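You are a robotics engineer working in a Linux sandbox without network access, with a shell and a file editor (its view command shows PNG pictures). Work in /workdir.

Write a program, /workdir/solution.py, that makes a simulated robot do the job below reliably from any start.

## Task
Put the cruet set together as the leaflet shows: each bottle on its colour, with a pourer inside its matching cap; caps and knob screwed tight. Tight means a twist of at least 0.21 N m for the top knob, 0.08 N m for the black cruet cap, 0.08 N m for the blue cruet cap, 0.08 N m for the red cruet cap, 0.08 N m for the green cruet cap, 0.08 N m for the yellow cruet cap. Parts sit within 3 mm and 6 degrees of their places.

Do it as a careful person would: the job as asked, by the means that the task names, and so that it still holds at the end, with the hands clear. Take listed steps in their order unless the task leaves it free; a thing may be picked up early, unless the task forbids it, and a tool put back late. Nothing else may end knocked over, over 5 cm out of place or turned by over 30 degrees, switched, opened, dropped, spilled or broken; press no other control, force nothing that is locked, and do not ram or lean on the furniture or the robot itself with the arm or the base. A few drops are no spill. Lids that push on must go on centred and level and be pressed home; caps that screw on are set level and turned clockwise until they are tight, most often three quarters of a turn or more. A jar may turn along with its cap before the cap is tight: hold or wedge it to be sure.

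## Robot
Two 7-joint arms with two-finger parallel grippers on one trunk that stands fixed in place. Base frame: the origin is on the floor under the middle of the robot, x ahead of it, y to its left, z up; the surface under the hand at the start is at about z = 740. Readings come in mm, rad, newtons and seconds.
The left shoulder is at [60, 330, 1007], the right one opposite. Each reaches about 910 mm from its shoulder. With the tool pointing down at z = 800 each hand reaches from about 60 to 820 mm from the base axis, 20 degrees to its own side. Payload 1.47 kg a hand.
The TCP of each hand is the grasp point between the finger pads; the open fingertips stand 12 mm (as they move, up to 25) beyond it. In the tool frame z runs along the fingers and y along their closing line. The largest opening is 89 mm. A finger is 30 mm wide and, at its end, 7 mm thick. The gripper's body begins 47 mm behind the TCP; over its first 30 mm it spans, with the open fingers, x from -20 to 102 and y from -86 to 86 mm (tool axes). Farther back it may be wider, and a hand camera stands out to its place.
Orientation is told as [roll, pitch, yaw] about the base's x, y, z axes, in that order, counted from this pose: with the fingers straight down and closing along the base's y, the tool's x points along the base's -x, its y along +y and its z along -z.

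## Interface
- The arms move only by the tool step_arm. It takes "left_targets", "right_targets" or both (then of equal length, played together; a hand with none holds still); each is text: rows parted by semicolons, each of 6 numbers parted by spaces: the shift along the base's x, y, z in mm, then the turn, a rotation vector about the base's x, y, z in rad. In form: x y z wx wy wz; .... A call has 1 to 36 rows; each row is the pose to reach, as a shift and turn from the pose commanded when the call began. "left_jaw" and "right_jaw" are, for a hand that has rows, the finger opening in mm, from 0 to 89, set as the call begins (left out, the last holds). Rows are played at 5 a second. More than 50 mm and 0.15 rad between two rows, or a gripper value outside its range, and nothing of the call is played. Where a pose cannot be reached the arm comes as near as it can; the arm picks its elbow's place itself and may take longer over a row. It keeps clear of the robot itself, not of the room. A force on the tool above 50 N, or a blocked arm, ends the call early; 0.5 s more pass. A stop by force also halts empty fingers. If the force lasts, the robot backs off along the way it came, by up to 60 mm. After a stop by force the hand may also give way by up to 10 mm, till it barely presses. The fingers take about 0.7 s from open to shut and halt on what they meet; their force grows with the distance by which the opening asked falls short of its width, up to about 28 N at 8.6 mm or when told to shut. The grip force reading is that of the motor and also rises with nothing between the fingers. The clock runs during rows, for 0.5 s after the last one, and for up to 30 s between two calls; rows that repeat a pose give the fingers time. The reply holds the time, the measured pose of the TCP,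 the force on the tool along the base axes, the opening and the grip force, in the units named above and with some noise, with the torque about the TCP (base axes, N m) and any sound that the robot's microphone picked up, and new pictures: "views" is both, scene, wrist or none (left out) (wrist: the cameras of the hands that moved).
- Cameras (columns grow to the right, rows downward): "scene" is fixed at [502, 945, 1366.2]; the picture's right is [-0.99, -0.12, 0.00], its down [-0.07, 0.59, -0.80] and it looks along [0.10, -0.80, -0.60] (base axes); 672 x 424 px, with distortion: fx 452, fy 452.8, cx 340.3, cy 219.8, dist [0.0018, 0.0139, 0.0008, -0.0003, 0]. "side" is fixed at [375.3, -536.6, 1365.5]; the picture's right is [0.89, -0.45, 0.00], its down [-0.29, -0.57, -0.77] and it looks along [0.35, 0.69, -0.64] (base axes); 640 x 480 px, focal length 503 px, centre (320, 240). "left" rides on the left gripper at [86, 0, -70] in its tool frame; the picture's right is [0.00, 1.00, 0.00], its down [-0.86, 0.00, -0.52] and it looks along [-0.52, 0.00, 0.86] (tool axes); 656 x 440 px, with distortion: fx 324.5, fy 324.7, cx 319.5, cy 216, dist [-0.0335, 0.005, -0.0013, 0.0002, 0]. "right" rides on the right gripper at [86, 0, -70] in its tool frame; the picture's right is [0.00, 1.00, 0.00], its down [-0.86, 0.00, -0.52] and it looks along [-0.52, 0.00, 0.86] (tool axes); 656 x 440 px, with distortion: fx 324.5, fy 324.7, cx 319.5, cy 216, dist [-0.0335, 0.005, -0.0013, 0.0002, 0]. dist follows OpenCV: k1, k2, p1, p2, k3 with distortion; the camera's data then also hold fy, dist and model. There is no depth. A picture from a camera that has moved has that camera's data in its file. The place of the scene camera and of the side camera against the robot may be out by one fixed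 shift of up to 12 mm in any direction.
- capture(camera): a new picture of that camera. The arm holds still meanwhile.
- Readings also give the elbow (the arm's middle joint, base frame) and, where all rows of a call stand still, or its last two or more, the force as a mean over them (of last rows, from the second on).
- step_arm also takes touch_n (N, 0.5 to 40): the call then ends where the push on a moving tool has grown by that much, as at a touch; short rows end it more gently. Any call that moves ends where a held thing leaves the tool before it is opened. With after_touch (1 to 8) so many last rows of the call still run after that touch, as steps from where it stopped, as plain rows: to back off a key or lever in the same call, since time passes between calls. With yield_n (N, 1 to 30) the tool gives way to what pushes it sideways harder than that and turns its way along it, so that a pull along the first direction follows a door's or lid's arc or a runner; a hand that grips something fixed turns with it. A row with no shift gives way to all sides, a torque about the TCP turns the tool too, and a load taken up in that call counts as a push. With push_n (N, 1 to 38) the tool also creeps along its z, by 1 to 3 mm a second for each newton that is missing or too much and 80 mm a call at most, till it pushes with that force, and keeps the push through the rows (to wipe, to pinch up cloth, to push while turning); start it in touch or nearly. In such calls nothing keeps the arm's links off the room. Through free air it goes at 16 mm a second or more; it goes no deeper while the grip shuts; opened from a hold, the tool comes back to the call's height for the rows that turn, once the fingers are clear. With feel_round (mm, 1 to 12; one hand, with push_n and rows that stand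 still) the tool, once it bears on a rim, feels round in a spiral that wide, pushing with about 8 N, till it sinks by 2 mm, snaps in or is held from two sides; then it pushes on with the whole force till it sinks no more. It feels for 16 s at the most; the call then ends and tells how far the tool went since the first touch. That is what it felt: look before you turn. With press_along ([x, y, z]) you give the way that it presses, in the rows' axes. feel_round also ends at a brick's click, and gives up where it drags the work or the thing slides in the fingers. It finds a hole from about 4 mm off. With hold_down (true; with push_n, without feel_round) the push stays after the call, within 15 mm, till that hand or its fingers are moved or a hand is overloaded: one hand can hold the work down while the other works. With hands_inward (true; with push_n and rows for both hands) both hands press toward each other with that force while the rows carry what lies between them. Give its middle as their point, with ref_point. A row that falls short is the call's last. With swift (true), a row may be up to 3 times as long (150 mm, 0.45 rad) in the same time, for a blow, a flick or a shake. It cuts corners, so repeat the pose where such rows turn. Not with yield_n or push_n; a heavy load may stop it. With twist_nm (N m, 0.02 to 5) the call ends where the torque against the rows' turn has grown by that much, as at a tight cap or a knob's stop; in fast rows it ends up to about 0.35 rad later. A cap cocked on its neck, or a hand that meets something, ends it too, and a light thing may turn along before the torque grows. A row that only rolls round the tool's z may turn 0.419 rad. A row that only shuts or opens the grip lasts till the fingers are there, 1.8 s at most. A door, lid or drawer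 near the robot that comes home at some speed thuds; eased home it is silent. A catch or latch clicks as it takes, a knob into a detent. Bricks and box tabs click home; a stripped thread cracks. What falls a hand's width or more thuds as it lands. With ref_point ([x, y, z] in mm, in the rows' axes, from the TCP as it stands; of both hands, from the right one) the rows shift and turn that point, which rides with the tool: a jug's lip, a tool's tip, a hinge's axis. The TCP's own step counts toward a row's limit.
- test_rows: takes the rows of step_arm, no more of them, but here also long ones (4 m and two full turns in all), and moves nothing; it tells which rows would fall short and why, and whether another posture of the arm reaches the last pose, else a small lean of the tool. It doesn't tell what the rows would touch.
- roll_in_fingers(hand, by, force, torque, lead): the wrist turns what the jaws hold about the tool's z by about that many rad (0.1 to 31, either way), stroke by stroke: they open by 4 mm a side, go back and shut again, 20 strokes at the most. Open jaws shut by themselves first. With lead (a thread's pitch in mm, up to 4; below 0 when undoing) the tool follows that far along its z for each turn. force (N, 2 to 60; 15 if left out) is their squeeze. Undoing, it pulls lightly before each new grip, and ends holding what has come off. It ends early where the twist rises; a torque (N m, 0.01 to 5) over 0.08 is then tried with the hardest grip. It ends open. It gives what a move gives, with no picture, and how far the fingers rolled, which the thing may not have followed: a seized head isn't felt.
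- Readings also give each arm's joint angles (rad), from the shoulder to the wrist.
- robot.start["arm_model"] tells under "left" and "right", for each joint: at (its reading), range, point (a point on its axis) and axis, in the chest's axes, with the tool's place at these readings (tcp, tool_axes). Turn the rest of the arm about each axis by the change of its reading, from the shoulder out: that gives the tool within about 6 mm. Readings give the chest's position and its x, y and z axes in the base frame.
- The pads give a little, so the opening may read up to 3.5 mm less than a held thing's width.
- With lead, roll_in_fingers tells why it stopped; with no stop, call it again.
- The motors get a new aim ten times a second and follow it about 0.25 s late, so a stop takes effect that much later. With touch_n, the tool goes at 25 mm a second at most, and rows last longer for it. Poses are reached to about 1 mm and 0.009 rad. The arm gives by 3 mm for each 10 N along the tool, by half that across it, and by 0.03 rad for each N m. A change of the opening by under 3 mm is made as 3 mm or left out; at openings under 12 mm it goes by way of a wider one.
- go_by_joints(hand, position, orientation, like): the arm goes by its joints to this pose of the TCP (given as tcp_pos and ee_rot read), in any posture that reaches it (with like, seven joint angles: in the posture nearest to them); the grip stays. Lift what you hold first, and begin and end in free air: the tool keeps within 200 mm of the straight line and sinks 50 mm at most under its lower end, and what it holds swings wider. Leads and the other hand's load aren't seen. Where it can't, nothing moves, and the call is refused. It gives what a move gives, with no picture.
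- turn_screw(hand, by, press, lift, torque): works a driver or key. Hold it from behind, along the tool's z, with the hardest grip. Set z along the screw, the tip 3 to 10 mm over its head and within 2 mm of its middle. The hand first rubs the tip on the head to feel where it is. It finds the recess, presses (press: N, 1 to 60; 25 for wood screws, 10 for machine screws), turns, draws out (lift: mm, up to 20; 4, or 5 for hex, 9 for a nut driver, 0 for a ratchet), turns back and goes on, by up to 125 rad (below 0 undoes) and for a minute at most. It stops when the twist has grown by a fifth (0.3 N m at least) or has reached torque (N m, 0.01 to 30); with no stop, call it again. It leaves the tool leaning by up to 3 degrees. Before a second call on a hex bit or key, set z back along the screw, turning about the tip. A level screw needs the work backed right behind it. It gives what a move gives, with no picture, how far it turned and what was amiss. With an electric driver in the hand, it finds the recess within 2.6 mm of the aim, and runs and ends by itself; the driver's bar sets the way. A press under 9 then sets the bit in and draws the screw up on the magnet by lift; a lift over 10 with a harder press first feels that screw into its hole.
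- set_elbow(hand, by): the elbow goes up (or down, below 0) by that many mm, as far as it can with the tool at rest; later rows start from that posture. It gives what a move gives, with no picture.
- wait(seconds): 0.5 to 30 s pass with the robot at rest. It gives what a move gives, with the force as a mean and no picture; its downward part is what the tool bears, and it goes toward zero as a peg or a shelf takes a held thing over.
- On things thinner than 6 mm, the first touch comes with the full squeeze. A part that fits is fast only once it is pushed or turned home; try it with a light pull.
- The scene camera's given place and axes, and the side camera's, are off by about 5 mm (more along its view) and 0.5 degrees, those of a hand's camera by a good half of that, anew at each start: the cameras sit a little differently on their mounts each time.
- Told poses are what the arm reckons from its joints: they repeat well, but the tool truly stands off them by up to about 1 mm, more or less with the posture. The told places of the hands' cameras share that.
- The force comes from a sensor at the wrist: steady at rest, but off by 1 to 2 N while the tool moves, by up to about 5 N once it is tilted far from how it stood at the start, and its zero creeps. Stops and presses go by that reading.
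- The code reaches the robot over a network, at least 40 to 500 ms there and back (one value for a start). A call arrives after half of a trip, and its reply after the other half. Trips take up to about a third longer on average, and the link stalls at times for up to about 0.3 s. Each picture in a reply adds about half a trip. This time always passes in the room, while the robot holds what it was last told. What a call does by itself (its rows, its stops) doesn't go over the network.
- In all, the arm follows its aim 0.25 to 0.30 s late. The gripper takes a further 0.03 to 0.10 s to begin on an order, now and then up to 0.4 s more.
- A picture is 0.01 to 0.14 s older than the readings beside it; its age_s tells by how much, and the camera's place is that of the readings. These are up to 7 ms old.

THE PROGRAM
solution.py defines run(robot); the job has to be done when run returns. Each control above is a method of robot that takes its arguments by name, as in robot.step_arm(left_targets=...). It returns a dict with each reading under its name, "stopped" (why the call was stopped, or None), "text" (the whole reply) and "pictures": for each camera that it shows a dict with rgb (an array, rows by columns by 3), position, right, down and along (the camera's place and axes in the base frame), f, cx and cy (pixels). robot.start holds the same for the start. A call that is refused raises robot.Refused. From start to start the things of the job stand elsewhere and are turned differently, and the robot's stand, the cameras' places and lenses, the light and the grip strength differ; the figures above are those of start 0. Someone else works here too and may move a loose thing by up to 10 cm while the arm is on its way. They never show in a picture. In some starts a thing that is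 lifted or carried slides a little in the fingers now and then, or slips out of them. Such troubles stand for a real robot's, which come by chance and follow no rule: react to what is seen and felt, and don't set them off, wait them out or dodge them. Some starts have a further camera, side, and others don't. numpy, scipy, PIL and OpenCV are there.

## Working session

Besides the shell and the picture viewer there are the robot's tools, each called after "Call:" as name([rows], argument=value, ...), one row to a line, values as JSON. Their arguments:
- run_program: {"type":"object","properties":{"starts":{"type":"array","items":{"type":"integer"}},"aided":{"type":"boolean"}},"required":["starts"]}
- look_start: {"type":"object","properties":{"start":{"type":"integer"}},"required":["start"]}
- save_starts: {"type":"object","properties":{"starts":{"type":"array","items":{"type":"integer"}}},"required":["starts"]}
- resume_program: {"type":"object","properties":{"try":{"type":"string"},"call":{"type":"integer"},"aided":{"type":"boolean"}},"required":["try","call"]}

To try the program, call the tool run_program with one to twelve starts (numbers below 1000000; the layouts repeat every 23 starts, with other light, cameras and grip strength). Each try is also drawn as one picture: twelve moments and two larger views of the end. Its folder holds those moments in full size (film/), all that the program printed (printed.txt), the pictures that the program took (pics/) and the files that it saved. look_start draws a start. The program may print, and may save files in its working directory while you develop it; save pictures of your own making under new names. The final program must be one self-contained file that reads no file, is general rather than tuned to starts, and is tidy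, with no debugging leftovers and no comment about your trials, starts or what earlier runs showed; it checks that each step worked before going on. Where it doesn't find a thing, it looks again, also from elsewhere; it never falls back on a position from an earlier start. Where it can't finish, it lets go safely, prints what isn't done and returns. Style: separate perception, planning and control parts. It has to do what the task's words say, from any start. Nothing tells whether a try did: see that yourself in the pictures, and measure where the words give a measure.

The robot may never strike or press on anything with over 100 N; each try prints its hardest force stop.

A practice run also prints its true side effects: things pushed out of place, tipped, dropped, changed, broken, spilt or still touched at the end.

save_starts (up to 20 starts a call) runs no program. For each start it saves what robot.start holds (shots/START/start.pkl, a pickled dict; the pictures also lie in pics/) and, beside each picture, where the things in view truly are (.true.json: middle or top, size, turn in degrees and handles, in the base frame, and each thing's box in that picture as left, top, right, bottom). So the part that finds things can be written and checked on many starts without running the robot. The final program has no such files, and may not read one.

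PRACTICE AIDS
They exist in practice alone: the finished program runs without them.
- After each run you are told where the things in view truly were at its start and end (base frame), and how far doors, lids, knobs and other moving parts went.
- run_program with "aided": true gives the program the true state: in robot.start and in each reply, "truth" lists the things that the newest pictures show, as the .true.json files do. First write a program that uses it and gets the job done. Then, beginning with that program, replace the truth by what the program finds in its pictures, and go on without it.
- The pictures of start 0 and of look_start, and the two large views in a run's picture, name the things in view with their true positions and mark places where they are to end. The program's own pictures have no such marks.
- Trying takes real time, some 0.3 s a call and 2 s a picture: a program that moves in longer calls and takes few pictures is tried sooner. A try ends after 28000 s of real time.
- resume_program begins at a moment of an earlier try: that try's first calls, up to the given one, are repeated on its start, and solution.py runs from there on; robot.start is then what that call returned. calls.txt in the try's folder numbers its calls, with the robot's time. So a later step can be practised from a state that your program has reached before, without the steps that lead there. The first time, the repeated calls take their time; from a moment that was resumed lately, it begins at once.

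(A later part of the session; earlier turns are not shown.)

```bash
cd /workdir && ls -la src dev && wc -l src/* && cat src/00_head* src/10_cat*
```

```text
dev:
total 176
drwxr-xr-x  2 agent agent 4096 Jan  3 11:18 .
drwxr-xr-x 11 agent agent 4096 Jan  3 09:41 ..
-rw-r--r--  1 agent agent 2652 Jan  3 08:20 base.py
-rw-r--r--  1 agent agent 2540 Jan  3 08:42 base2.py
-rw-r--r--  1 agent agent 2844 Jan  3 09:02 c1.py
-rw-r--r--  1 agent agent  593 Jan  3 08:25 crops.py
-rw-r--r--  1 agent agent 1203 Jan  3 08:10 e1.py
-rw-r--r--  1 agent agent  862 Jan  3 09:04 e10.py
-rw-r--r--  1 agent agent 1905 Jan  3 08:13 e2.py
-rw-r--r--  1 agent agent 2424 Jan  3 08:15 e3.py
-rw-r--r--  1 agent agent  848 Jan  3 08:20 e4.py
-rw-r--r--  1 agent agent 1773 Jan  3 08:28 e5.py
-rw-r--r--  1 agent agent  587 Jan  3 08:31 e6.py
-rw-r--r--  1 agent agent 1862 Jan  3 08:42 e7.py
-rw-r--r--  1 agent agent  860 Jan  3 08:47 e8.py
-rw-r--r--  1 agent agent  592 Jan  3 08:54 e9.py
-rw-r--r--  1 agent agent  275 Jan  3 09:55 ed.py
-rw-r--r--  1 agent agent 1287 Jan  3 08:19 geo.py
-rwxr-xr-x  1 agent agent  565 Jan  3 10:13 lg.py
-rw-r--r--  1 agent agent 3796 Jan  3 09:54 lib.py
-rwxr-xr-x  1 agent agent  163 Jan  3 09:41 mk.sh
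-rw-r--r--  1 agent agent  568 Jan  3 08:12 mont.py
-rw-r--r--  1 agent agent  641 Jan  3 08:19 pk.py
-rw-r--r--  1 agent agent  404 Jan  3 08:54 pp.py
-rwxr-xr-x  1 agent agent  204 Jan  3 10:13 res.sh
-rw-r--r--  1 agent agent  680 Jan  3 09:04 sh.py
-rwxr-xr-x  1 agent agent 1599 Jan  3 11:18 sm.py
-rw-r--r--  1 agent agent 1465 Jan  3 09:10 t1.py
-rw-r--r--  1 agent agent  463 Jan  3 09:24 t10.py
-rw-r--r--  1 agent agent 1681 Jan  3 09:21 t11.py
-rw-r--r--  1 agent agent  339 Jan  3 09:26 t12.py
-rw-r--r--  1 agent agent 1218 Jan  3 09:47 t13.py
-rw-r--r--  1 agent agent 2893 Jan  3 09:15 t2.py
-rw-r--r--  1 agent agent 1014 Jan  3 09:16 t3.py
-rw-r--r--  1 agent agent 1119 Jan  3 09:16 t4.py
-rw-r--r--  1 agent agent  293 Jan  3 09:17 t5.py
-rw-r--r--  1 agent agent  462 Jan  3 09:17 t6.py
-rw-r--r--  1 agent agent 1120 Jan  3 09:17 t7.py
-rw-r--r--  1 agent agent  811 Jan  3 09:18 t8.py
-rw-r--r--  1 agent agent 1151 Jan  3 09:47 t9.py
-rw-r--r--  1 agent agent 4487 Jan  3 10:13 tail.py
-rw-r--r--  1 agent agent  729 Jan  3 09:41 x1.py
-rw-r--r--  1 agent agent  713 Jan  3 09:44 x2.py

src:
total 124
drwxr-xr-x  2 agent agent  4096 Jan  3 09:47 .
drwxr-xr-x 11 agent agent  4096 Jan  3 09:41 ..
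-rw-r--r--  1 agent agent  3800 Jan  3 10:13 00_head.py
-rw-r--r--  1 agent agent 13011 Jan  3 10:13 10_catalogue.py
-rw-r--r--  1 agent agent 12831 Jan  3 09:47 20_views.py
-rw-r--r--  1 agent agent  4085 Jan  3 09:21 25_mount.py
-rw-r--r--  1 agent agent 13370 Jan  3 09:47 30_finding.py
-rw-r--r--  1 agent agent  2578 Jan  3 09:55 35_close.py
-rw-r--r--  1 agent agent 14933 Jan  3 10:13 40_planning.py
-rw-r--r--  1 agent agent  4352 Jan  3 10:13 45_plan2.py
-rw-r--r--  1 agent agent  4945 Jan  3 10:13 50_arm.py
-rw-r--r--  1 agent agent  5084 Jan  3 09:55 55_skills.py
-rw-r--r--  1 agent agent 15302 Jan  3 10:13 60_job.py
  120 src/00_head.py
  259 src/10_catalogue.py
  251 src/20_views.py
   68 src/25_mount.py
  259 src/30_finding.py
   54 src/35_close.py
  287 src/40_planning.py
   79 src/45_plan2.py
   99 src/50_arm.py
  128 src/55_skills.py
  322 src/60_job.py
 1926 total
"""Assembles the cruet set in the order of its leaflet.

The left hand fits every part. The right hand brings far parts within its reach and holds the
work while the knob and the caps are tightened. All things are found with the hand cameras.

Parts of this file: geometry, catalogue, perception, planning, control, the job.
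Lengths are in mm, angles in rad, forces in N and torques in N m; places are in the base frame.
"""
from collections import Counter
from copy import copy
from dataclasses import dataclass, field, replace
from functools import cached_property, lru_cache, partial
from itertools import product

import cv2
import numpy as np
from scipy import ndimage
from scipy.spatial.transform import Rotation

# --------------------------------------------------------------------------------------------
# Geometry
# --------------------------------------------------------------------------------------------

DEG = np.pi / 180
UP = np.array([0.0, 0.0, 1.0])
norm = np.linalg.norm


def wrap(angle, period=2 * np.pi):
    """The equivalent angle that is nearest to zero."""
    return (angle + period / 2) % period - period / 2


def unit(vector):
    return vector / (norm(vector) + 1e-12)


def across(vector, direction):
    """The part of a vector that is square to a direction."""
    return vector - direction * (vector @ direction) / (direction @ direction)


def level(heading):
    """The horizontal unit vector with this heading."""
    return np.stack([np.cos(heading), np.sin(heading), np.zeros_like(heading)], -1)


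def heading_of(vector):
    return np.arctan2(vector[1], vector[0])


def turned(rotation_vector):
    return Rotation.from_rotvec(rotation_vector).as_matrix()


def tilted(heading, tilt):
    """Axes whose z is tilted from the vertical toward a heading, with y level."""
    return turned(UP * heading) @ turned([0.0, tilt, 0.0])


def at_height(point, z):
    return np.array([point[0], point[1], z], float)


def apart(a, b):
    """Horizontal distance."""
    return np.hypot(a[0] - b[0], a[1] - b[1])


def box_distance(excess):
    """Distance from a box, negative inside, given how far a point exceeds it along each axis."""
    return norm(np.maximum(excess, 0), axis=-1) + np.minimum(excess.max(-1), 0)


def headings(period, step):
    """Headings that part a period evenly; both are given in degrees."""
    return np.arange(0, period, step) * DEG


def hand_axes(heading, lean=0.0, toward=None):
    """Tool axes: pointing down with the camera on the side of a heading, then leant toward it or toward another."""
    return turned(lean * np.cross(level(heading if toward is None else toward), UP)) @ tilted(heading, 0) * [1, -1, -1]


class Frame:
    """Something with an origin and axes."""

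    def to_base(self, points):
        return self.origin + points @ self.axes.T

    def to_own(self, points):
        return (points - self.origin) @ self.axes

    def moved(self, shift=(0, 0, 0), turn=(0, 0, 0), about=None):
        about = self.middle if about is None else about
        rotation = turned(turn)
        return replace(self, origin=about + rotation @ (self.origin - about) + shift, axes=rotation @ self.axes)

    def raised(self, by):
        return replace(self, origin=self.origin + by * UP)

    def turn_to(self, other):
        return Rotation.from_matrix(other.axes @ self.axes.T).as_rotvec()

    def carried(self, before, after):
        """Where this ends if it rides on a frame that goes from one pose to another."""
        return replace(self, origin=after.to_base(before.to_own(self.origin)), axes=after.axes @ before.axes.T @ self.axes)


@dataclass(eq=False)
class Pose(Frame):
    """A pose of a tool."""
    origin: np.ndarray
    axes: np.ndarray

    @property
    def middle(self):
        return self.origin


# --------------------------------------------------------------------------------------------
# Catalogue: the shapes of the kit and of the gripper
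# --------------------------------------------------------------------------------------------

TABLE = 740.0
MAT = TABLE + 10.0
COLOURS = ("blue", "red", "green", "yellow", "black")  # anticlockwise round the stand
SLOT_RADIUS = 58.0
RING_WIDTH = 53.2
SLOT_ANGLE = 72 * DEG
SLOTS = SLOT_RADIUS * level(SLOT_ANGLE * np.arange(5))


class Shape:
    """A part made of parallel tubes; its own z runs from its foot to its top.

    tubes: (x, y, bottom, top, outer radius, inner radius)
    rims:  (x, y, z, radius) of the circles that show as edges
    rests: the tilts at which it can lie on a flat surface
    """

    def __init__(self, name, tubes, rims, middle, rests=(0,), spacing=2.5):
        self.name, self.middle = name, middle
        self.rests = np.array(rests) * DEG
        self.tubes, self.rims = np.array(tubes, float), np.array(rims, float)
        self.height = self.tubes[:, 3].max()
        self.radius = (norm(self.tubes[:, :2], axis=1) + self.tubes[:, 4]).max()
        self.rim_points, outward = self.circles(self.rims, spacing)
        self.rim_tangents = np.cross(UP, outward)
        self.sections = np.array([(x, y, z, r) for x, y, low, high, r, _ in self.tubes if high - low > 7
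                                  for z in np.linspace(low + 2, high - 2, int((high - low) / spacing) + 1)]).reshape(-1, 4)
        hoops = [(x, y, z, r) for x, y, low, high, r, _ in self.tubes
                 for z in np.linspace(low, high, int((high - low) / 9) + 2)]
        self.skin = self.circles(hoops, 5.0)[0]
        self.hulls = [self.circles([(x, y, low, r), (x, y, high, r)], r / 3)[0] for x, y, low, high, r, _ in self.tubes]

    @staticmethod
    def circles(circles, spacing):
        """Points on circles, and the outward direction at each."""
        outward = [level(np.linspace(0, 2 * np.pi, max(10, int(2 * np.pi * c[3] / spacing)), endpoint=False))
                   for c in circles]
        return np.vstack([np.array(c[:3]) + c[3] * o for c, o in zip(circles, outward)]), np.vstack(outward)

    def hides(self, points, eye, swell):
        """Whether the shape, swollen by that much, lies between each point and the eye (own axes)."""
        x, y, low, high, outer, inner = self.tubes.T
        ray = (eye - points)[..., None]
        px, py, pz = points[..., 0, None] - x, points[..., 1, None] - y, points[..., 2, None]
        dx, dy, dz = ray[..., 0, :], ray[..., 1, :], ray[..., 2, :] + 1e-9
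        a, b = np.clip((low - swell - pz) / dz, 0, 1), np.clip((high + swell - pz) / dz, 0, 1)
        first, last = np.minimum(a, b), np.maximum(a, b)
        nearest = np.clip(-(px * dx + py * dy) / (dx * dx + dy * dy + 1e-9), first, last)
        off = [np.hypot(px + t * dx, py + t * dy) for t in (nearest, first, last)]
        return ((last > first) & (off[0] < outer + swell) & (np.maximum(off[1], off[2]) > inner - swell)).any(-1)

    def outline(self, eyes):
        """Edge points, their tangents and whether they show, for each of several eyes (own axes)."""
        eyes = eyes[:, None]
        toward = (eyes - self.sections[:, :3]) * [1, 1, 0]
        bearing = np.arctan2(toward[..., 1], toward[..., 0])
        spread = np.arccos(np.minimum(1, self.sections[:, 3] / (norm(toward, axis=-1) + 1e-9)))
        sides = [self.sections[:, :3] + self.sections[:, 3:] * level(bearing + s * spread) for s in (-1, 1)]
        points = np.concatenate([np.broadcast_to(self.rim_points, (len(eyes),) + self.rim_points.shape), *sides], 1)
        tangents = np.vstack([self.rim_tangents, np.tile(UP, (2 * len(self.sections), 1))])
        shows = ~self.hides(points, eyes, -0.7)
        shows[:, len(self.rim_points):] &= np.tile(spread > 0.5, 2)
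        return points, tangents, shows

    def distance(self, points):
        """How far each point (own axes) is from the shape, negative inside."""
        x, y, low, high, outer, inner = self.tubes.T
        off, z = np.hypot(points[..., :1] - x, points[..., 1:2] - y), points[..., 2:]
        aside = np.maximum(off - outer, np.where(inner > 0, inner - off, -np.inf))
        return box_distance(np.stack([aside, np.maximum(low - z, z - high)], -1)).min(-1)


class Slab:
    """A flat box that lies on its own xy plane; lines: (x, y, x, y) drawn on it."""

    def __init__(self, name, size, lines=()):
        self.name, self.half, self.height, self.middle = name, np.array(size) / 2, size[2], size[2] / 2
        self.radius = norm(self.half[:2])
        x, y, _ = self.half
        sides = [(-x, -y, x, -y), (x, -y, x, y), (x, y, -x, y), (-x, y, -x, -y)]
        self.skin = self.strokes(sides, 4)[0]
        self.rim_points, self.rim_tangents = self.strokes([*sides, *lines], 9)
        self.hulls = [np.array(list(product((-x, x), (-y, y), (0, self.height))))]

    def strokes(self, lines, spacing):
        ends = np.insert(np.array(lines, float).reshape(-1, 2, 2), 2, self.height, axis=2)
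        points = [np.linspace(a, b, int(norm(b - a) / spacing), endpoint=False) for a, b in ends]
        return np.vstack(points), np.vstack([np.tile((b - a) / norm(b - a), (len(p), 1)) for p, (a, b) in zip(points, ends)])

    def hides(self, points, eye, swell):
        start, ray = points - self.middle * UP, eye - points + 1e-9
        a, b = (-self.half - swell - start) / ray, (self.half + swell - start) / ray
        return np.maximum(np.minimum(a, b).max(-1), 0.01) < np.maximum(a, b).min(-1)

    def outline(self, eyes):
        points = np.broadcast_to(self.rim_points, (len(eyes),) + self.rim_points.shape)
        return points, self.rim_tangents, np.ones(points.shape[:2], bool)

    def distance(self, points):
        return box_distance(abs(points - self.middle * UP) - self.half)


class Wedge(Slab):
    """A leaning board with a solid prop behind it."""

    def __init__(self, name, size, lean, lines):
        super().__init__(name, (*size, size[0] * np.sin(2 * lean) / 2), lines)
        x, y, _ = self.half
        self.lean = lean
        up = np.array([np.sin(lean), 0, np.cos(lean)])
        strips = [np.array(list(product((s, s + x / 12), (-y, y), [self.height]))) for s in np.arange(-12, 12) * x / 12]
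        self.hulls = [np.vstack([strip, strip - np.outer((strip - strips[0][0]) @ up, up)]) for strip in strips]


def on_axis(*rows):
    return [(0, 0, *row) for row in rows]


def on_slots(*rows):
    return [(x, y, *row) for x, y, _ in SLOTS for row in rows]


def sleeve_shape(name, length):
    return Shape(name, on_axis((0, length, 8.85, 0)),
                 on_axis((0, 8.85), (length, 8.85), (0, 4.4), (length, 4.4)), length / 2, (0, 90))


STAND = Shape("stand", on_axis((0, 14.7, 92.3, 0), (14.7, 16, 91, 0), (16, 150, 4, 0)) + on_slots((16, 23.2, 28.1, 22.1)),
              on_axis((14.3, 91.9)) + on_slots((16.8, 28), (23, 27.8), (21.3, 22.3), (16.6, 22.3)), 16, spacing=5)
GUARD = Shape("guard", on_axis((0, 20, 11.9, 0)) + on_slots((0, 4.6, 26.6, 23.4)),
              on_axis((20, 11.7), (20, 4.3)) + on_slots((0, 26.4), (4.5, 26.5), (4.4, 23.5), (1.5, 23.6)), 4, spacing=5)
SHORT_SLEEVE = sleeve_shape("short sleeve", 36)
LONG_SLEEVE = sleeve_shape("long sleeve", 66)
SLEEVES = (SHORT_SLEEVE, LONG_SLEEVE)
KNOB = Shape("knob", on_axis((0, 23.4, 15.9, 0), (23.4, 26, 14.3, 0)),
             on_axis((0.3, 15.7), (23, 16), (26, 14.2), (0, 4.4)), 13, (0, 90, 180))
BOTTLE = Shape("bottle", on_axis((0, 2.3, 19.5, 0), (2.3, 72, 21, 0), (72, 78, 17, 0), (78, 97, 10.9, 0)),
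               on_axis((2.7, 20.9), (44.8, 21.1), (68.2, 21.2), (97, 10.9), (96.8, 7.8)), 57, (0, 90), spacing=3)
POURER = Shape("pourer", on_axis((0, 10.6, 6.9, 0), (10.6, 13, 10.5, 0), (13, 26, 5.6, 0)),
               on_axis((0, 6.7), (12.4, 10.4), (26, 5.7), (26, 2.7)), 11.8, (0, 73, 108, 180), spacing=1.8)
CAP = Shape("cap", on_axis((0, 31, 15.5, 0), (31, 33, 14.4, 0)),
            on_axis((0.6, 15.4), (32.4, 14.5), (0, 12.5)), 16.5, (0, 90, 180))
PEG = Shape("peg", on_axis((0, 20, 3.9, 0)), on_axis((0, 3.9), (20, 3.8)), 10)
HOLDER = Shape("holder", on_axis((0, 7.5, 11.3, 8)), on_axis((0, 11), (7.2, 11.3), (7.5, 8)), 4)
LEFT_MAT = Slab("left mat", (299, 230, 10))
RIGHT_MAT = Slab("right mat", (299, 289, 10))
FITTINGS = {LEFT_MAT: [(PEG, -104.5, y) for y in (0, 70)], RIGHT_MAT: [(HOLDER, x, -45.3) for x in range(-120, 121, 60)]}
LEAFLET = Wedge("leaflet", (298, 420), 60 * DEG, [(-140.5, -200, -140.5, 200), (-54, -200, -54, 200), (-140, 0, -54, 0)])


@dataclass(eq=False)
class Part(Frame):
    """A shape at a pose; origin is the middle of its foot."""
    shape: Shape
    origin: np.ndarray
    axes: np.ndarray = field(default_factory=lambda: np.eye(3))
    colour: str = ""
    score: float = 0.0

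    @property
    def name(self):
        return f"{self.colour} {self.shape.name}".strip()

    @property
    def kind(self):
        return self.shape, self.colour

    @property
    def axis(self):
        return self.axes[:, 2]

    @property
    def tilt(self):
        return np.arccos(np.clip(self.axes[2, 2], -1, 1))

    @property
    def heading(self):
        """That of its axis if it lies, else that of its own x."""
        return heading_of(self.axis if abs(self.axis[2]) < 0.9 else self.axes[:, 0])

    @property
    def middle(self):
        return self.along(self.shape.middle)

    @property
    def top(self):
        return self.along(self.shape.height)

    def along(self, z):
        return self.origin + z * self.axis

    def skin(self):
        return self.to_base(self.shape.skin)


def resting(shape, place, support, heading=0.0, tilt=0.0, colour=""):
    """The part that rests on a surface with its middle over a place."""
    axes = tilted(heading, tilt)
    drop = max((shape.middle - z) * np.cos(tilt) + tube[4] * np.sin(tilt) for tube in shape.tubes for z in tube[2:4])
    return Part(shape, at_height(place, support + drop) - shape.middle * axes[:, 2], axes, colour)


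def upmost(part):
    """The same part; a sleeve, which is alike at both ends, with its upper end as its top."""
    return part.moved(turn=np.pi * part.axes[:, 1]) if part.shape in SLEEVES and part.axis[2] < -0.5 else part


# The parts at their seats on the stand, in the leaflet's order.
KIT = (Part(SHORT_SLEEVE, 16 * UP), Part(GUARD, 52 * UP), Part(LONG_SLEEVE, 72 * UP), Part(KNOB, 138 * UP),
       *(Part(BOTTLE, slot + 16 * UP, colour=colour) for slot, colour in zip(SLOTS, COLOURS)),
       *(Part(POURER, slot + 102.4 * UP) for slot in SLOTS),
       *(Part(CAP, slot + 100.5 * UP, colour=colour) for slot, colour in zip(SLOTS, COLOURS)))
# Heights above its seat at which a part begins to enter, is past all rims, and is let go of.
WAY_IN = {SHORT_SLEEVE: (134, 128, 48), GUARD: (98, 92, 25), LONG_SLEEVE: (78, 4, 0), KNOB: (12, 9.5, 7),
          BOTTLE: (41, 3.5, 0), POURER: (10.6, 5, 0), CAP: (27, 9, 5.5)}
# The pitch of each thread, the torque that counts as tight and the torque aimed at.
THREADS = {KNOB: (1.25, 0.21, 0.31), CAP: (2.7, 0.08, 0.135)}


@lru_cache(maxsize=None)
def stand_with(parts):
    """The shape of the stand with these parts of the kit on it, less the edges of the guard, which may be turned."""
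    tubes = [part.shape.tubes + np.pad(part.origin[[0, 1, 2, 2]], (0, 2)) for part in parts]
    rims = [part.shape.rims + np.pad(part.origin, (0, 1)) for part in parts if part.shape is not GUARD]
    return Shape("stand", np.vstack([STAND.tubes, *tubes]), np.vstack([STAND.rims, *rims]), STAND.middle, spacing=4)


def fingertip(opening):
    """How far the fingertips stand beyond the TCP."""
    return np.interp(opening, [20, 31, 42, 60, 75, 89], [25, 24.4, 23.3, 20.5, 16.8, 12])


def finger_boxes(opening):
    """The fingers and their links as boxes (x, x, y, y, z, z) in tool axes."""
    half, tip = opening / 2, fingertip(opening)
    one = [(-15, 15, half, half + 7, tip - 10, tip),
           (-15, 15, half, half + 12.5, tip - 38, tip - 10),
           (-15, 15, half + 1, half + 18, tip - 48, tip - 38),
           (-15, 15, half + 1, half + 28, tip - 56, tip - 48),
           (-15, 15, 0, half + 40, tip - 64, tip - 56),
           (-15, 15, 0, max(half + 50, 62), tip - 95, tip - 64)]
    return np.array(one + [(a, b, -d, -c, e, f) for a, b, c, d, e, f in one])


# The rest of the hand: palm, body, plug, camera and wrist.
HAND_BOXES = np.array([(-22, 37, -50, 50, -70, -47), (-38, 38, -50, 50, -150, -70), (-56, -30, -18, 18, -118, -80),
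                       (37, 106, -24, 24, -105, -62), (-42, 42, -42, 42, -290, -150)], float)

# Where the fingers take a part that stands or lies: height on its axis and width there.
STANDING_GRIP = {SHORT_SLEEVE: (30, 17.7), LONG_SLEEVE: (54, 17.7), GUARD: (17, 24), KNOB: (16, 31.9),
                 BOTTLE: (92, 22), POURER: (23, 11.2), CAP: (28, 31), STAND: (132, 8)}
LYING_GRIP = {SHORT_SLEEVE: (21, 17.7), LONG_SLEEVE: (38, 17.7), KNOB: (16, 31.9),
              BOTTLE: (55, 42), POURER: (11.8, 21), CAP: (20, 31)}
```

```bash
cd /workdir && cat src/20_views* src/25_mount*
```

```text
# --------------------------------------------------------------------------------------------
# Perception: pictures, and fitting shapes to their edges
# --------------------------------------------------------------------------------------------

def sample(image, pixels):
    """The image's values at these pixels, zero outside it."""
    flat = pixels.reshape(-1, 2).astype(np.float32)
    rows = np.pad(flat, ((0, -len(flat) % 1024), (0, 0))).reshape(-1, 1024, 2)
    values = cv2.remap(image, rows, None, cv2.INTER_LINEAR) if len(flat) else np.zeros((0, 0) + image.shape[2:])
    return values.reshape((-1,) + image.shape[2:])[:len(flat)].reshape(pixels.shape[:-1] + image.shape[2:])


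def grown(mask, pixels):
    return cv2.dilate(mask, cv2.getStructuringElement(cv2.MORPH_ELLIPSE, (2 * pixels + 1,) * 2))


def ramp(values, zero, one):
    return np.clip((values - zero) / (one - zero), 0, 1)


def gradients(image):
    """The colour gradient's square, times the cosine and sine of twice its angle, and alone."""
    tone = np.log(image + 0.15)
    grey = tone.mean(2, keepdims=True)
    tone = grey + 1.5 * cv2.GaussianBlur(tone - grey, (0, 0), 0.8)
    gx, gy = (cv2.Sobel(tone, -1, *order, scale=0.125) for order in ((1, 0), (0, 1)))
    xx, yy, xy = (a @ np.full(3, 1 / 3, np.float32) for a in (gx * gx, gy * gy, gx * gy))
    return xx - yy, 2 * xy, xx + yy


def grain_of(image, noise):
    """Edge direction at each pixel as cosine and sine of twice its angle, fading where it is flat."""
    cosine, sine, square = gradients(image)
    return np.dstack([cosine, sine]) / (square + 0.015 ** 2 + 4 * noise)[..., None]


# Hue and its tolerance in degrees, and the saturations between which each paint lies.
PAINTS = {"red": (0, 16, 0.38, 2), "yellow": (51, 11, 0.45, 2), "green": (128, 38, 0.25, 2), "blue": (224, 18, 0.48, 2),
          "wood": (30, 12, 0.22, 0.82), "mat": (210, 35, 0.13, 0.5)}


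def paint(colours, name):
    """How much each colour looks like a paint, from 0 to 1; the table's colour is (1, 1, 1)."""
    hue, saturation, value = cv2.cvtColor(colours.reshape(1, -1, 3), cv2.COLOR_RGB2HSV).reshape(colours.shape).T
    if name == "black":
        like = ramp(value, 0.6, 0.42) * ramp(saturation * value, 0.1, 0.06) * (value > 0)
    else:
        middle, tolerance, least, most = PAINTS[name]
        like = (ramp(abs(wrap(hue - middle, 360)), tolerance + 3, tolerance - 3)
                * ramp(saturation, least - 0.05, least + 0.05) * ramp(saturation, most + 0.05, most - 0.05))
    return like.T


def screened(points, eye, parts):
    """Whether any of the parts lies between each point and an eye."""
    hidden = np.zeros(points.shape[:-1], bool)
    for part in parts:
        hidden |= part.shape.hides(part.to_own(points), part.to_own(eye), 1.0)
    return hidden


class Camera:
    """What has been learnt about a hand camera: how it sits on its mount and how it renders the table."""

    def __init__(self):
        self.shift, self.turn = np.zeros(3), np.zeros(3)  # tool axes; the turn is about the fingertips
        self.tint = np.full(3, 128.0)


class View:
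    """A picture of a hand camera, with the pose of the tool that carried it."""
    PIVOT = np.array([10.0, 0.0, 15.0])

    def __init__(self, picture, tcp, tool_axes, opening, camera):
        self.picture, self.tcp, self.tool_axes, self.opening, self.camera = picture, tcp, tool_axes, opening, camera
        self.focal = np.array([picture["f"], picture.get("fy", picture["f"])])
        self.centre = np.array([picture["cx"], picture["cy"]])
        self.distortion = np.array(picture.get("dist", np.zeros(5)), float)
        self.image = cv2.GaussianBlur((picture["rgb"] / camera.tint).astype(np.float32), (0, 0), 0.8)
        self.align()

    def align(self):
        """Sets the camera's pose from the told one and the mount's correction, and masks the fingers."""
        pivot = self.tcp + self.tool_axes @ self.PIVOT
        rotation = turned(self.tool_axes @ self.camera.turn)
        self.eye = pivot + rotation @ (self.picture["position"] - pivot) + self.tool_axes @ self.camera.shift
        self.axes = rotation @ np.array([self.picture[key] for key in ("right", "down", "along")]).T
        hidden = np.zeros(self.image.shape[:2], np.uint8)
        for box in finger_boxes(self.opening):
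            if box[5] > -30:
                corners = np.array(list(product(*box.reshape(3, 2))))
                pixels = self.project(self.tcp + corners @ self.tool_axes.T)
                cv2.fillConvexPoly(hidden, cv2.convexHull(pixels.astype(np.int32)), 1)
        hidden[:1], hidden[-20:], hidden[:, :1], hidden[:, -1:] = 1, 1, 1, 1
        self.clear = 1 - grown(hidden, 4).astype(np.float32)

    def project(self, points):
        local = (points - self.eye) @ self.axes
        depth = np.maximum(local[..., 2], 1.0)
        x, y = np.clip(local[..., 0] / depth, -2, 2), np.clip(local[..., 1] / depth, -2, 2)
        k1, k2, p1, p2, k3 = self.distortion
        rr = x * x + y * y
        radial = 1 + rr * (k1 + rr * (k2 + rr * k3))
        bent = [x * radial + 2 * p1 * x * y + p2 * (rr + 2 * x * x), y * radial + p1 * (rr + 2 * y * y) + 2 * p2 * x * y]
        return np.stack(bent, -1) * self.focal + self.centre

    def sees(self, points, screens=()):
        """Whether points lie in the picture, behind neither the fingers nor any of these parts."""
        return (sample(self.clear, self.project(points)) > 0.9) & ~screened(points, self.eye, screens)

    def colours(self, points):
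        return sample(self.image, self.project(points))

    def normals(self, points, tangents):
        """Pixels of edge points, the edges' unit normals in the picture, and how little they are foreshortened."""
        pixels = self.project(points)
        along = self.project(points + 0.5 * tangents) - pixels
        length = norm(along, axis=-1, keepdims=True) + 1e-9
        full = 0.5 * self.focal[0] / np.maximum((points - self.eye) @ self.axes[:, 2], 1)
        return pixels, along[..., ::-1] * [1, -1] / length, np.minimum(length[..., 0] / full, 1)

    @cached_property
    def grain(self):
        return grain_of(self.image, self.noise) * self.clear[..., None]

    @cached_property
    def noise(self):
        return np.median(gradients(self.image[:240])[2][::3, ::3])

    def covered(self, parts, margin=0):
        """The pixels that these parts cover."""
        mask = np.zeros(self.clear.shape, np.uint8)
        for part in parts:
            for hull in part.shape.hulls:
                cv2.fillConvexPoly(mask, cv2.convexHull(np.rint(self.project(part.to_base(hull))).astype(np.int32)), 1)
        return grown(mask, margin)

    def without(self, parts, mats=()):
        """This view less what these parts cover and less the mats' edges."""
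        rest = copy(self)
        rest.clear = self.clear * (1 - self.covered(parts, 3))
        cover = self.covered(mats)
        rest.grain = self.grain * (rest.clear * (1 - grown(cover, 3) * grown(1 - cover, 3)))[..., None]
        return rest

    def agreement(self, pixels, normals):
        """From 1, where the picture has an edge with this normal, to -1 where its edge runs across."""
        grain = sample(self.grain, pixels)
        nx, ny = normals[..., 0], normals[..., 1]
        return grain[..., 0] * (nx * nx - ny * ny) + grain[..., 1] * 2 * nx * ny

    def edge_offsets(self, points, tangents, span):
        """For edge points: pixels to the picture's nearest edge, its weight, and pixels per mm of shift."""
        pixels, normals, fullness = self.normals(points, tangents)
        steps = np.arange(-span - 1, span + 1.1, 0.5)
        line = pixels[:, None] + steps[:, None] * normals[:, None]
        aside = normals[:, None, ::-1] * [1, -1]
        profile = sum(sample(self.image, line + k * aside) for k in (-1.2, 0, 1.2)) / 3
        slope = norm(profile[:, 2:] - profile[:, :-2], axis=2) / (profile.mean((1, 2))[:, None] + 0.15)
        before, here, after, steps = slope[:, :-2], slope[:, 1:-1], slope[:, 2:], steps[2:-2]
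        merit = np.sqrt(here) * (here >= before) * (here > after) * np.exp(-(steps / span) ** 2)
        pick = np.arange(len(points)), merit.argmax(1)
        fine = 0.25 * (after - before)[pick] / np.maximum((2 * here - before - after)[pick], 1e-6)
        weight = (merit[pick] > 0) * fullness * here[pick] ** 2 / (here[pick] ** 2 + 0.06 ** 2)
        rate = np.stack([((self.project(points + e) - pixels) * normals).sum(1) for e in 0.1 * np.eye(3)], 1) / 0.1
        return steps[pick[1]] + np.clip(fine, -0.5, 0.5), weight, rate


def screens_for(view, place, reach, parts):
    """Those of the parts that may hide something within reach of a place."""
    ray = view.eye - place
    near = []
    for part in parts:
        centre = part.along(part.shape.height / 2)
        share = np.clip((centre - place) @ ray / (ray @ ray), 0, 1)
        if norm(place + share * ray - centre) < reach + np.hypot(part.shape.radius, part.shape.height / 2):
            near.append(part)
    return near


def visible_edges(part, view, others=()):
    points, tangents, shows = part.shape.outline(part.to_own(view.eye)[None])
    points, tangents = part.to_base(points[0][shows[0]]), tangents[shows[0]] @ part.axes.T
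    seen = view.sees(points, screens_for(view, part.middle, part.shape.radius + part.shape.height / 2, others))
    return points[seen], tangents[seen]


def edge_score(part, views, others=()):
    """How well the pictures bear out the part's edges, from about 0 to 1."""
    total = weight = 0.0
    for view in views:
        pixels, normals, fullness = view.normals(*visible_edges(part, view, others))
        total += fullness @ view.agreement(pixels, normals)
        weight += fullness.sum()
    return total / (weight + 10)


def robust_solve(rates, offsets, weights, slack, so_far, scale):
    """The step that explains edge offsets, ignoring strays; slack is how far each unknown may go in all."""
    slack = np.maximum(slack, 1e-7)
    step = np.zeros(len(slack))
    for _ in range(4):
        w = 0.5 * weights / (1 + ((offsets - rates @ step) / scale) ** 2) ** 2
        step = np.linalg.solve((rates.T * w) @ rates + np.diag(slack ** -2.0),
                               rates.T @ (w * offsets) - so_far / slack ** 2)
    return step


def refine(part, views, slack, others=(), spans=(4, 3, 2, 2), axes=np.eye(3)):
    """Moves a part onto its edges; slack is its freedom to shift along and turn about each of the axes."""
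    so_far = np.zeros(6)
    for span in spans:
        rows = []
        for view in views:
            points, tangents = visible_edges(part, view, others)
            if len(points):
                offsets, weights, rate = view.edge_offsets(points, tangents, span)
                rows.append(np.column_stack([offsets, weights, rate @ axes, np.cross(points - part.middle, rate) @ axes]))
        if not rows:
            break
        rows = np.vstack(rows)
        step = robust_solve(rows[:, 2:], rows[:, 0], rows[:, 1], np.array(slack, float), so_far, 0.7 * span)
        so_far += step
        part = part.moved(axes @ step[:3], axes @ step[3:])
    return replace(part, score=edge_score(part, views, others))


def search(guesses, views, reach, pitch, others=()):
    """Slides each of several poses of one shape over a level grid; returns each at its best place."""
    shape = guesses[0].shape
    line = np.arange(-reach, reach + 1e-6, pitch)
    shifts = np.array([(x, y) for x in line for y in line if np.hypot(x, y) <= reach + pitch / 2], np.float32)
    origins, axes = np.array([g.origin for g in guesses]), np.array([g.axes for g in guesses])
    total, weight = np.zeros((len(guesses), len(shifts))), np.zeros(len(guesses))
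    for view in views:
        points, tangents, shows = shape.outline(np.einsum("hi,hij->hj", view.eye - origins, axes))
        which, index = np.nonzero(shows)
        points = origins[which] + np.einsum("nij,nj->ni", axes[which], points[shows])
        tangents = np.einsum("nij,nj->ni", axes[which], tangents[index])
        seen = ~screened(points, view.eye, screens_for(view, guesses[0].middle, shape.radius + shape.height / 2, others))
        which, points, tangents = which[seen], points[seen], tangents[seen]
        pixels, normals, fullness = (a.astype(np.float32) for a in view.normals(points, tangents))
        rate = np.stack([view.project(points + e) - pixels for e in np.eye(3)[:2]], 1).astype(np.float32)
        votes = view.agreement(pixels[:, None] + shifts @ rate, normals[:, None])
        share = (which == np.arange(len(guesses))[:, None]) * fullness
        total += share @ votes
        weight += share.sum(1)
    scores = total / (weight[:, None] + 10)
    return [replace(g.moved((*shifts[s.argmax()], 0)), score=s.max()) for g, s in zip(guesses, scores)]


# --------------------------------------------------------------------------------------------
# Perception: how a camera sits on its mount
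# --------------------------------------------------------------------------------------------

# Edges of one finger as the camera sees them: from, to and a direction out of the finger (tool axes, y from the pad).
SHUT_FINGER = [((15, 6.1, 7), (15, 6.1, 21), (0, 1, 0)), ((15, 2, 22.8), (15, 5, 22.8), (0, 0, 1)),
               ((15, 11.8, -15), (15, 11.8, 3), (0, 1, 0)), ((15, 7.5, 4.4), (15, 10.5, 4.4), (0, 0, 1))]
OPEN_FINGER = [((15, 7.4, -4), (15, 7.4, 9), (0, 1, 0)), ((15, 2.5, 10.7), (15, 6.5, 10.7), (0, 0, 1)),
               ((-12, 0, 10.7), (10, 0, 10.7), (0, 0, 1)), ((-14.5, 0, -12), (-14.5, 0, 8), (-1, 0, 0))]


def finger_edges(view):
    """Points on the fingers' outline, its tangents and outward directions."""
    edges = np.array(SHUT_FINGER if view.opening < 40 else OPEN_FINGER, float)
    edges[:, :2, 1] += view.opening / 2
    edges = np.vstack([edges, edges * [1, -1, 1]]) @ view.tool_axes.T
    start, end, outward = np.repeat(edges, 8, 0).transpose(1, 0, 2)
    share = np.tile(np.linspace(0, 1, 8), len(edges))[:, None]
    return view.tcp + start + share * (end - start), (end - start) / norm(end - start, axis=1)[:, None], outward


def find_fingers(camera, views):
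    """Shifts the camera to where the dark fingers stand out best against what lies behind them."""
    shifts = np.array(list(product(np.arange(-13.0, 14), repeat=3)))
    contrast = 0
    for view in views:
        points, _, outward = (a[1::3] for a in finger_edges(view))
        tone = np.log(view.image.mean(2) + 0.2)
        inner, outer = (sample(tone, view.project(points + side * outward - (shifts @ view.tool_axes.T)[:, None]))
                        for side in (-1.2, 1.2))
        contrast += (outer - inner).sum(1)
    camera.shift = camera.shift + shifts[contrast.argmax()]


def calibrate(finger_views, views=(), things=(), others=()):
    """Corrects the cameras' mounts till the fingers fit and all views agree on the things; returns these."""
    cameras, things = list(dict.fromkeys(view.camera for view in finger_views)), list(things)
    slack = np.array([(4, 4, 4, 0.006, 0.006, 0.006)] * len(cameras) + [(3, 3, 0, 0, 0, 0.05)] * len(things))
    sightings = [(view, None) for view in finger_views] + list(product(views, range(len(things))))
    for span in (5, 4, 3, 2, 2):
        rows = []
        for view, i in sightings:
            view.align()
            points, tangents = finger_edges(view)[:2] if i is None else visible_edges(things[i], view, others)
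            offsets, weights, rate = view.edge_offsets(points, tangents, span)
            lever = points - view.tcp - view.tool_axes @ view.PIVOT
            rates = np.zeros((len(points), *slack.shape))
            rates[:, cameras.index(view.camera)] = -np.hstack([rate @ view.tool_axes, np.cross(lever, rate) @ view.tool_axes])
            if i is not None:
                rates[:, len(cameras) + i] = np.hstack([rate, np.cross(points - things[i].middle, rate)])
            rows.append(np.column_stack([offsets, weights * (1 if i is None else 0.2), rates.reshape(-1, slack.size)]))
        rows = np.vstack(rows)
        so_far = np.array([(*camera.shift, *camera.turn) for camera in cameras] + [np.zeros(6)] * len(things))
        steps = robust_solve(rows[:, 2:], rows[:, 0], rows[:, 1], slack.ravel(), so_far.ravel(), 0.7 * span).reshape(-1, 2, 3)
        for camera, (shift, turn) in zip(cameras, steps):
            camera.shift, camera.turn = camera.shift + shift, camera.turn + turn
        things = [thing.moved(*step) for thing, step in zip(things, steps[len(cameras):])]
    for view in [*finger_views, *views]:
        view.align()
    return things


def table_tint(view):
    """How the camera renders the bare strip of table in front of the robot."""
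    strip = np.array(list(product(range(330, 420, 5), range(-200, 500, 5), [TABLE])))
    return np.percentile(view.colours(strip[view.sees(strip)]), 65, axis=0) * view.camera.tint
```

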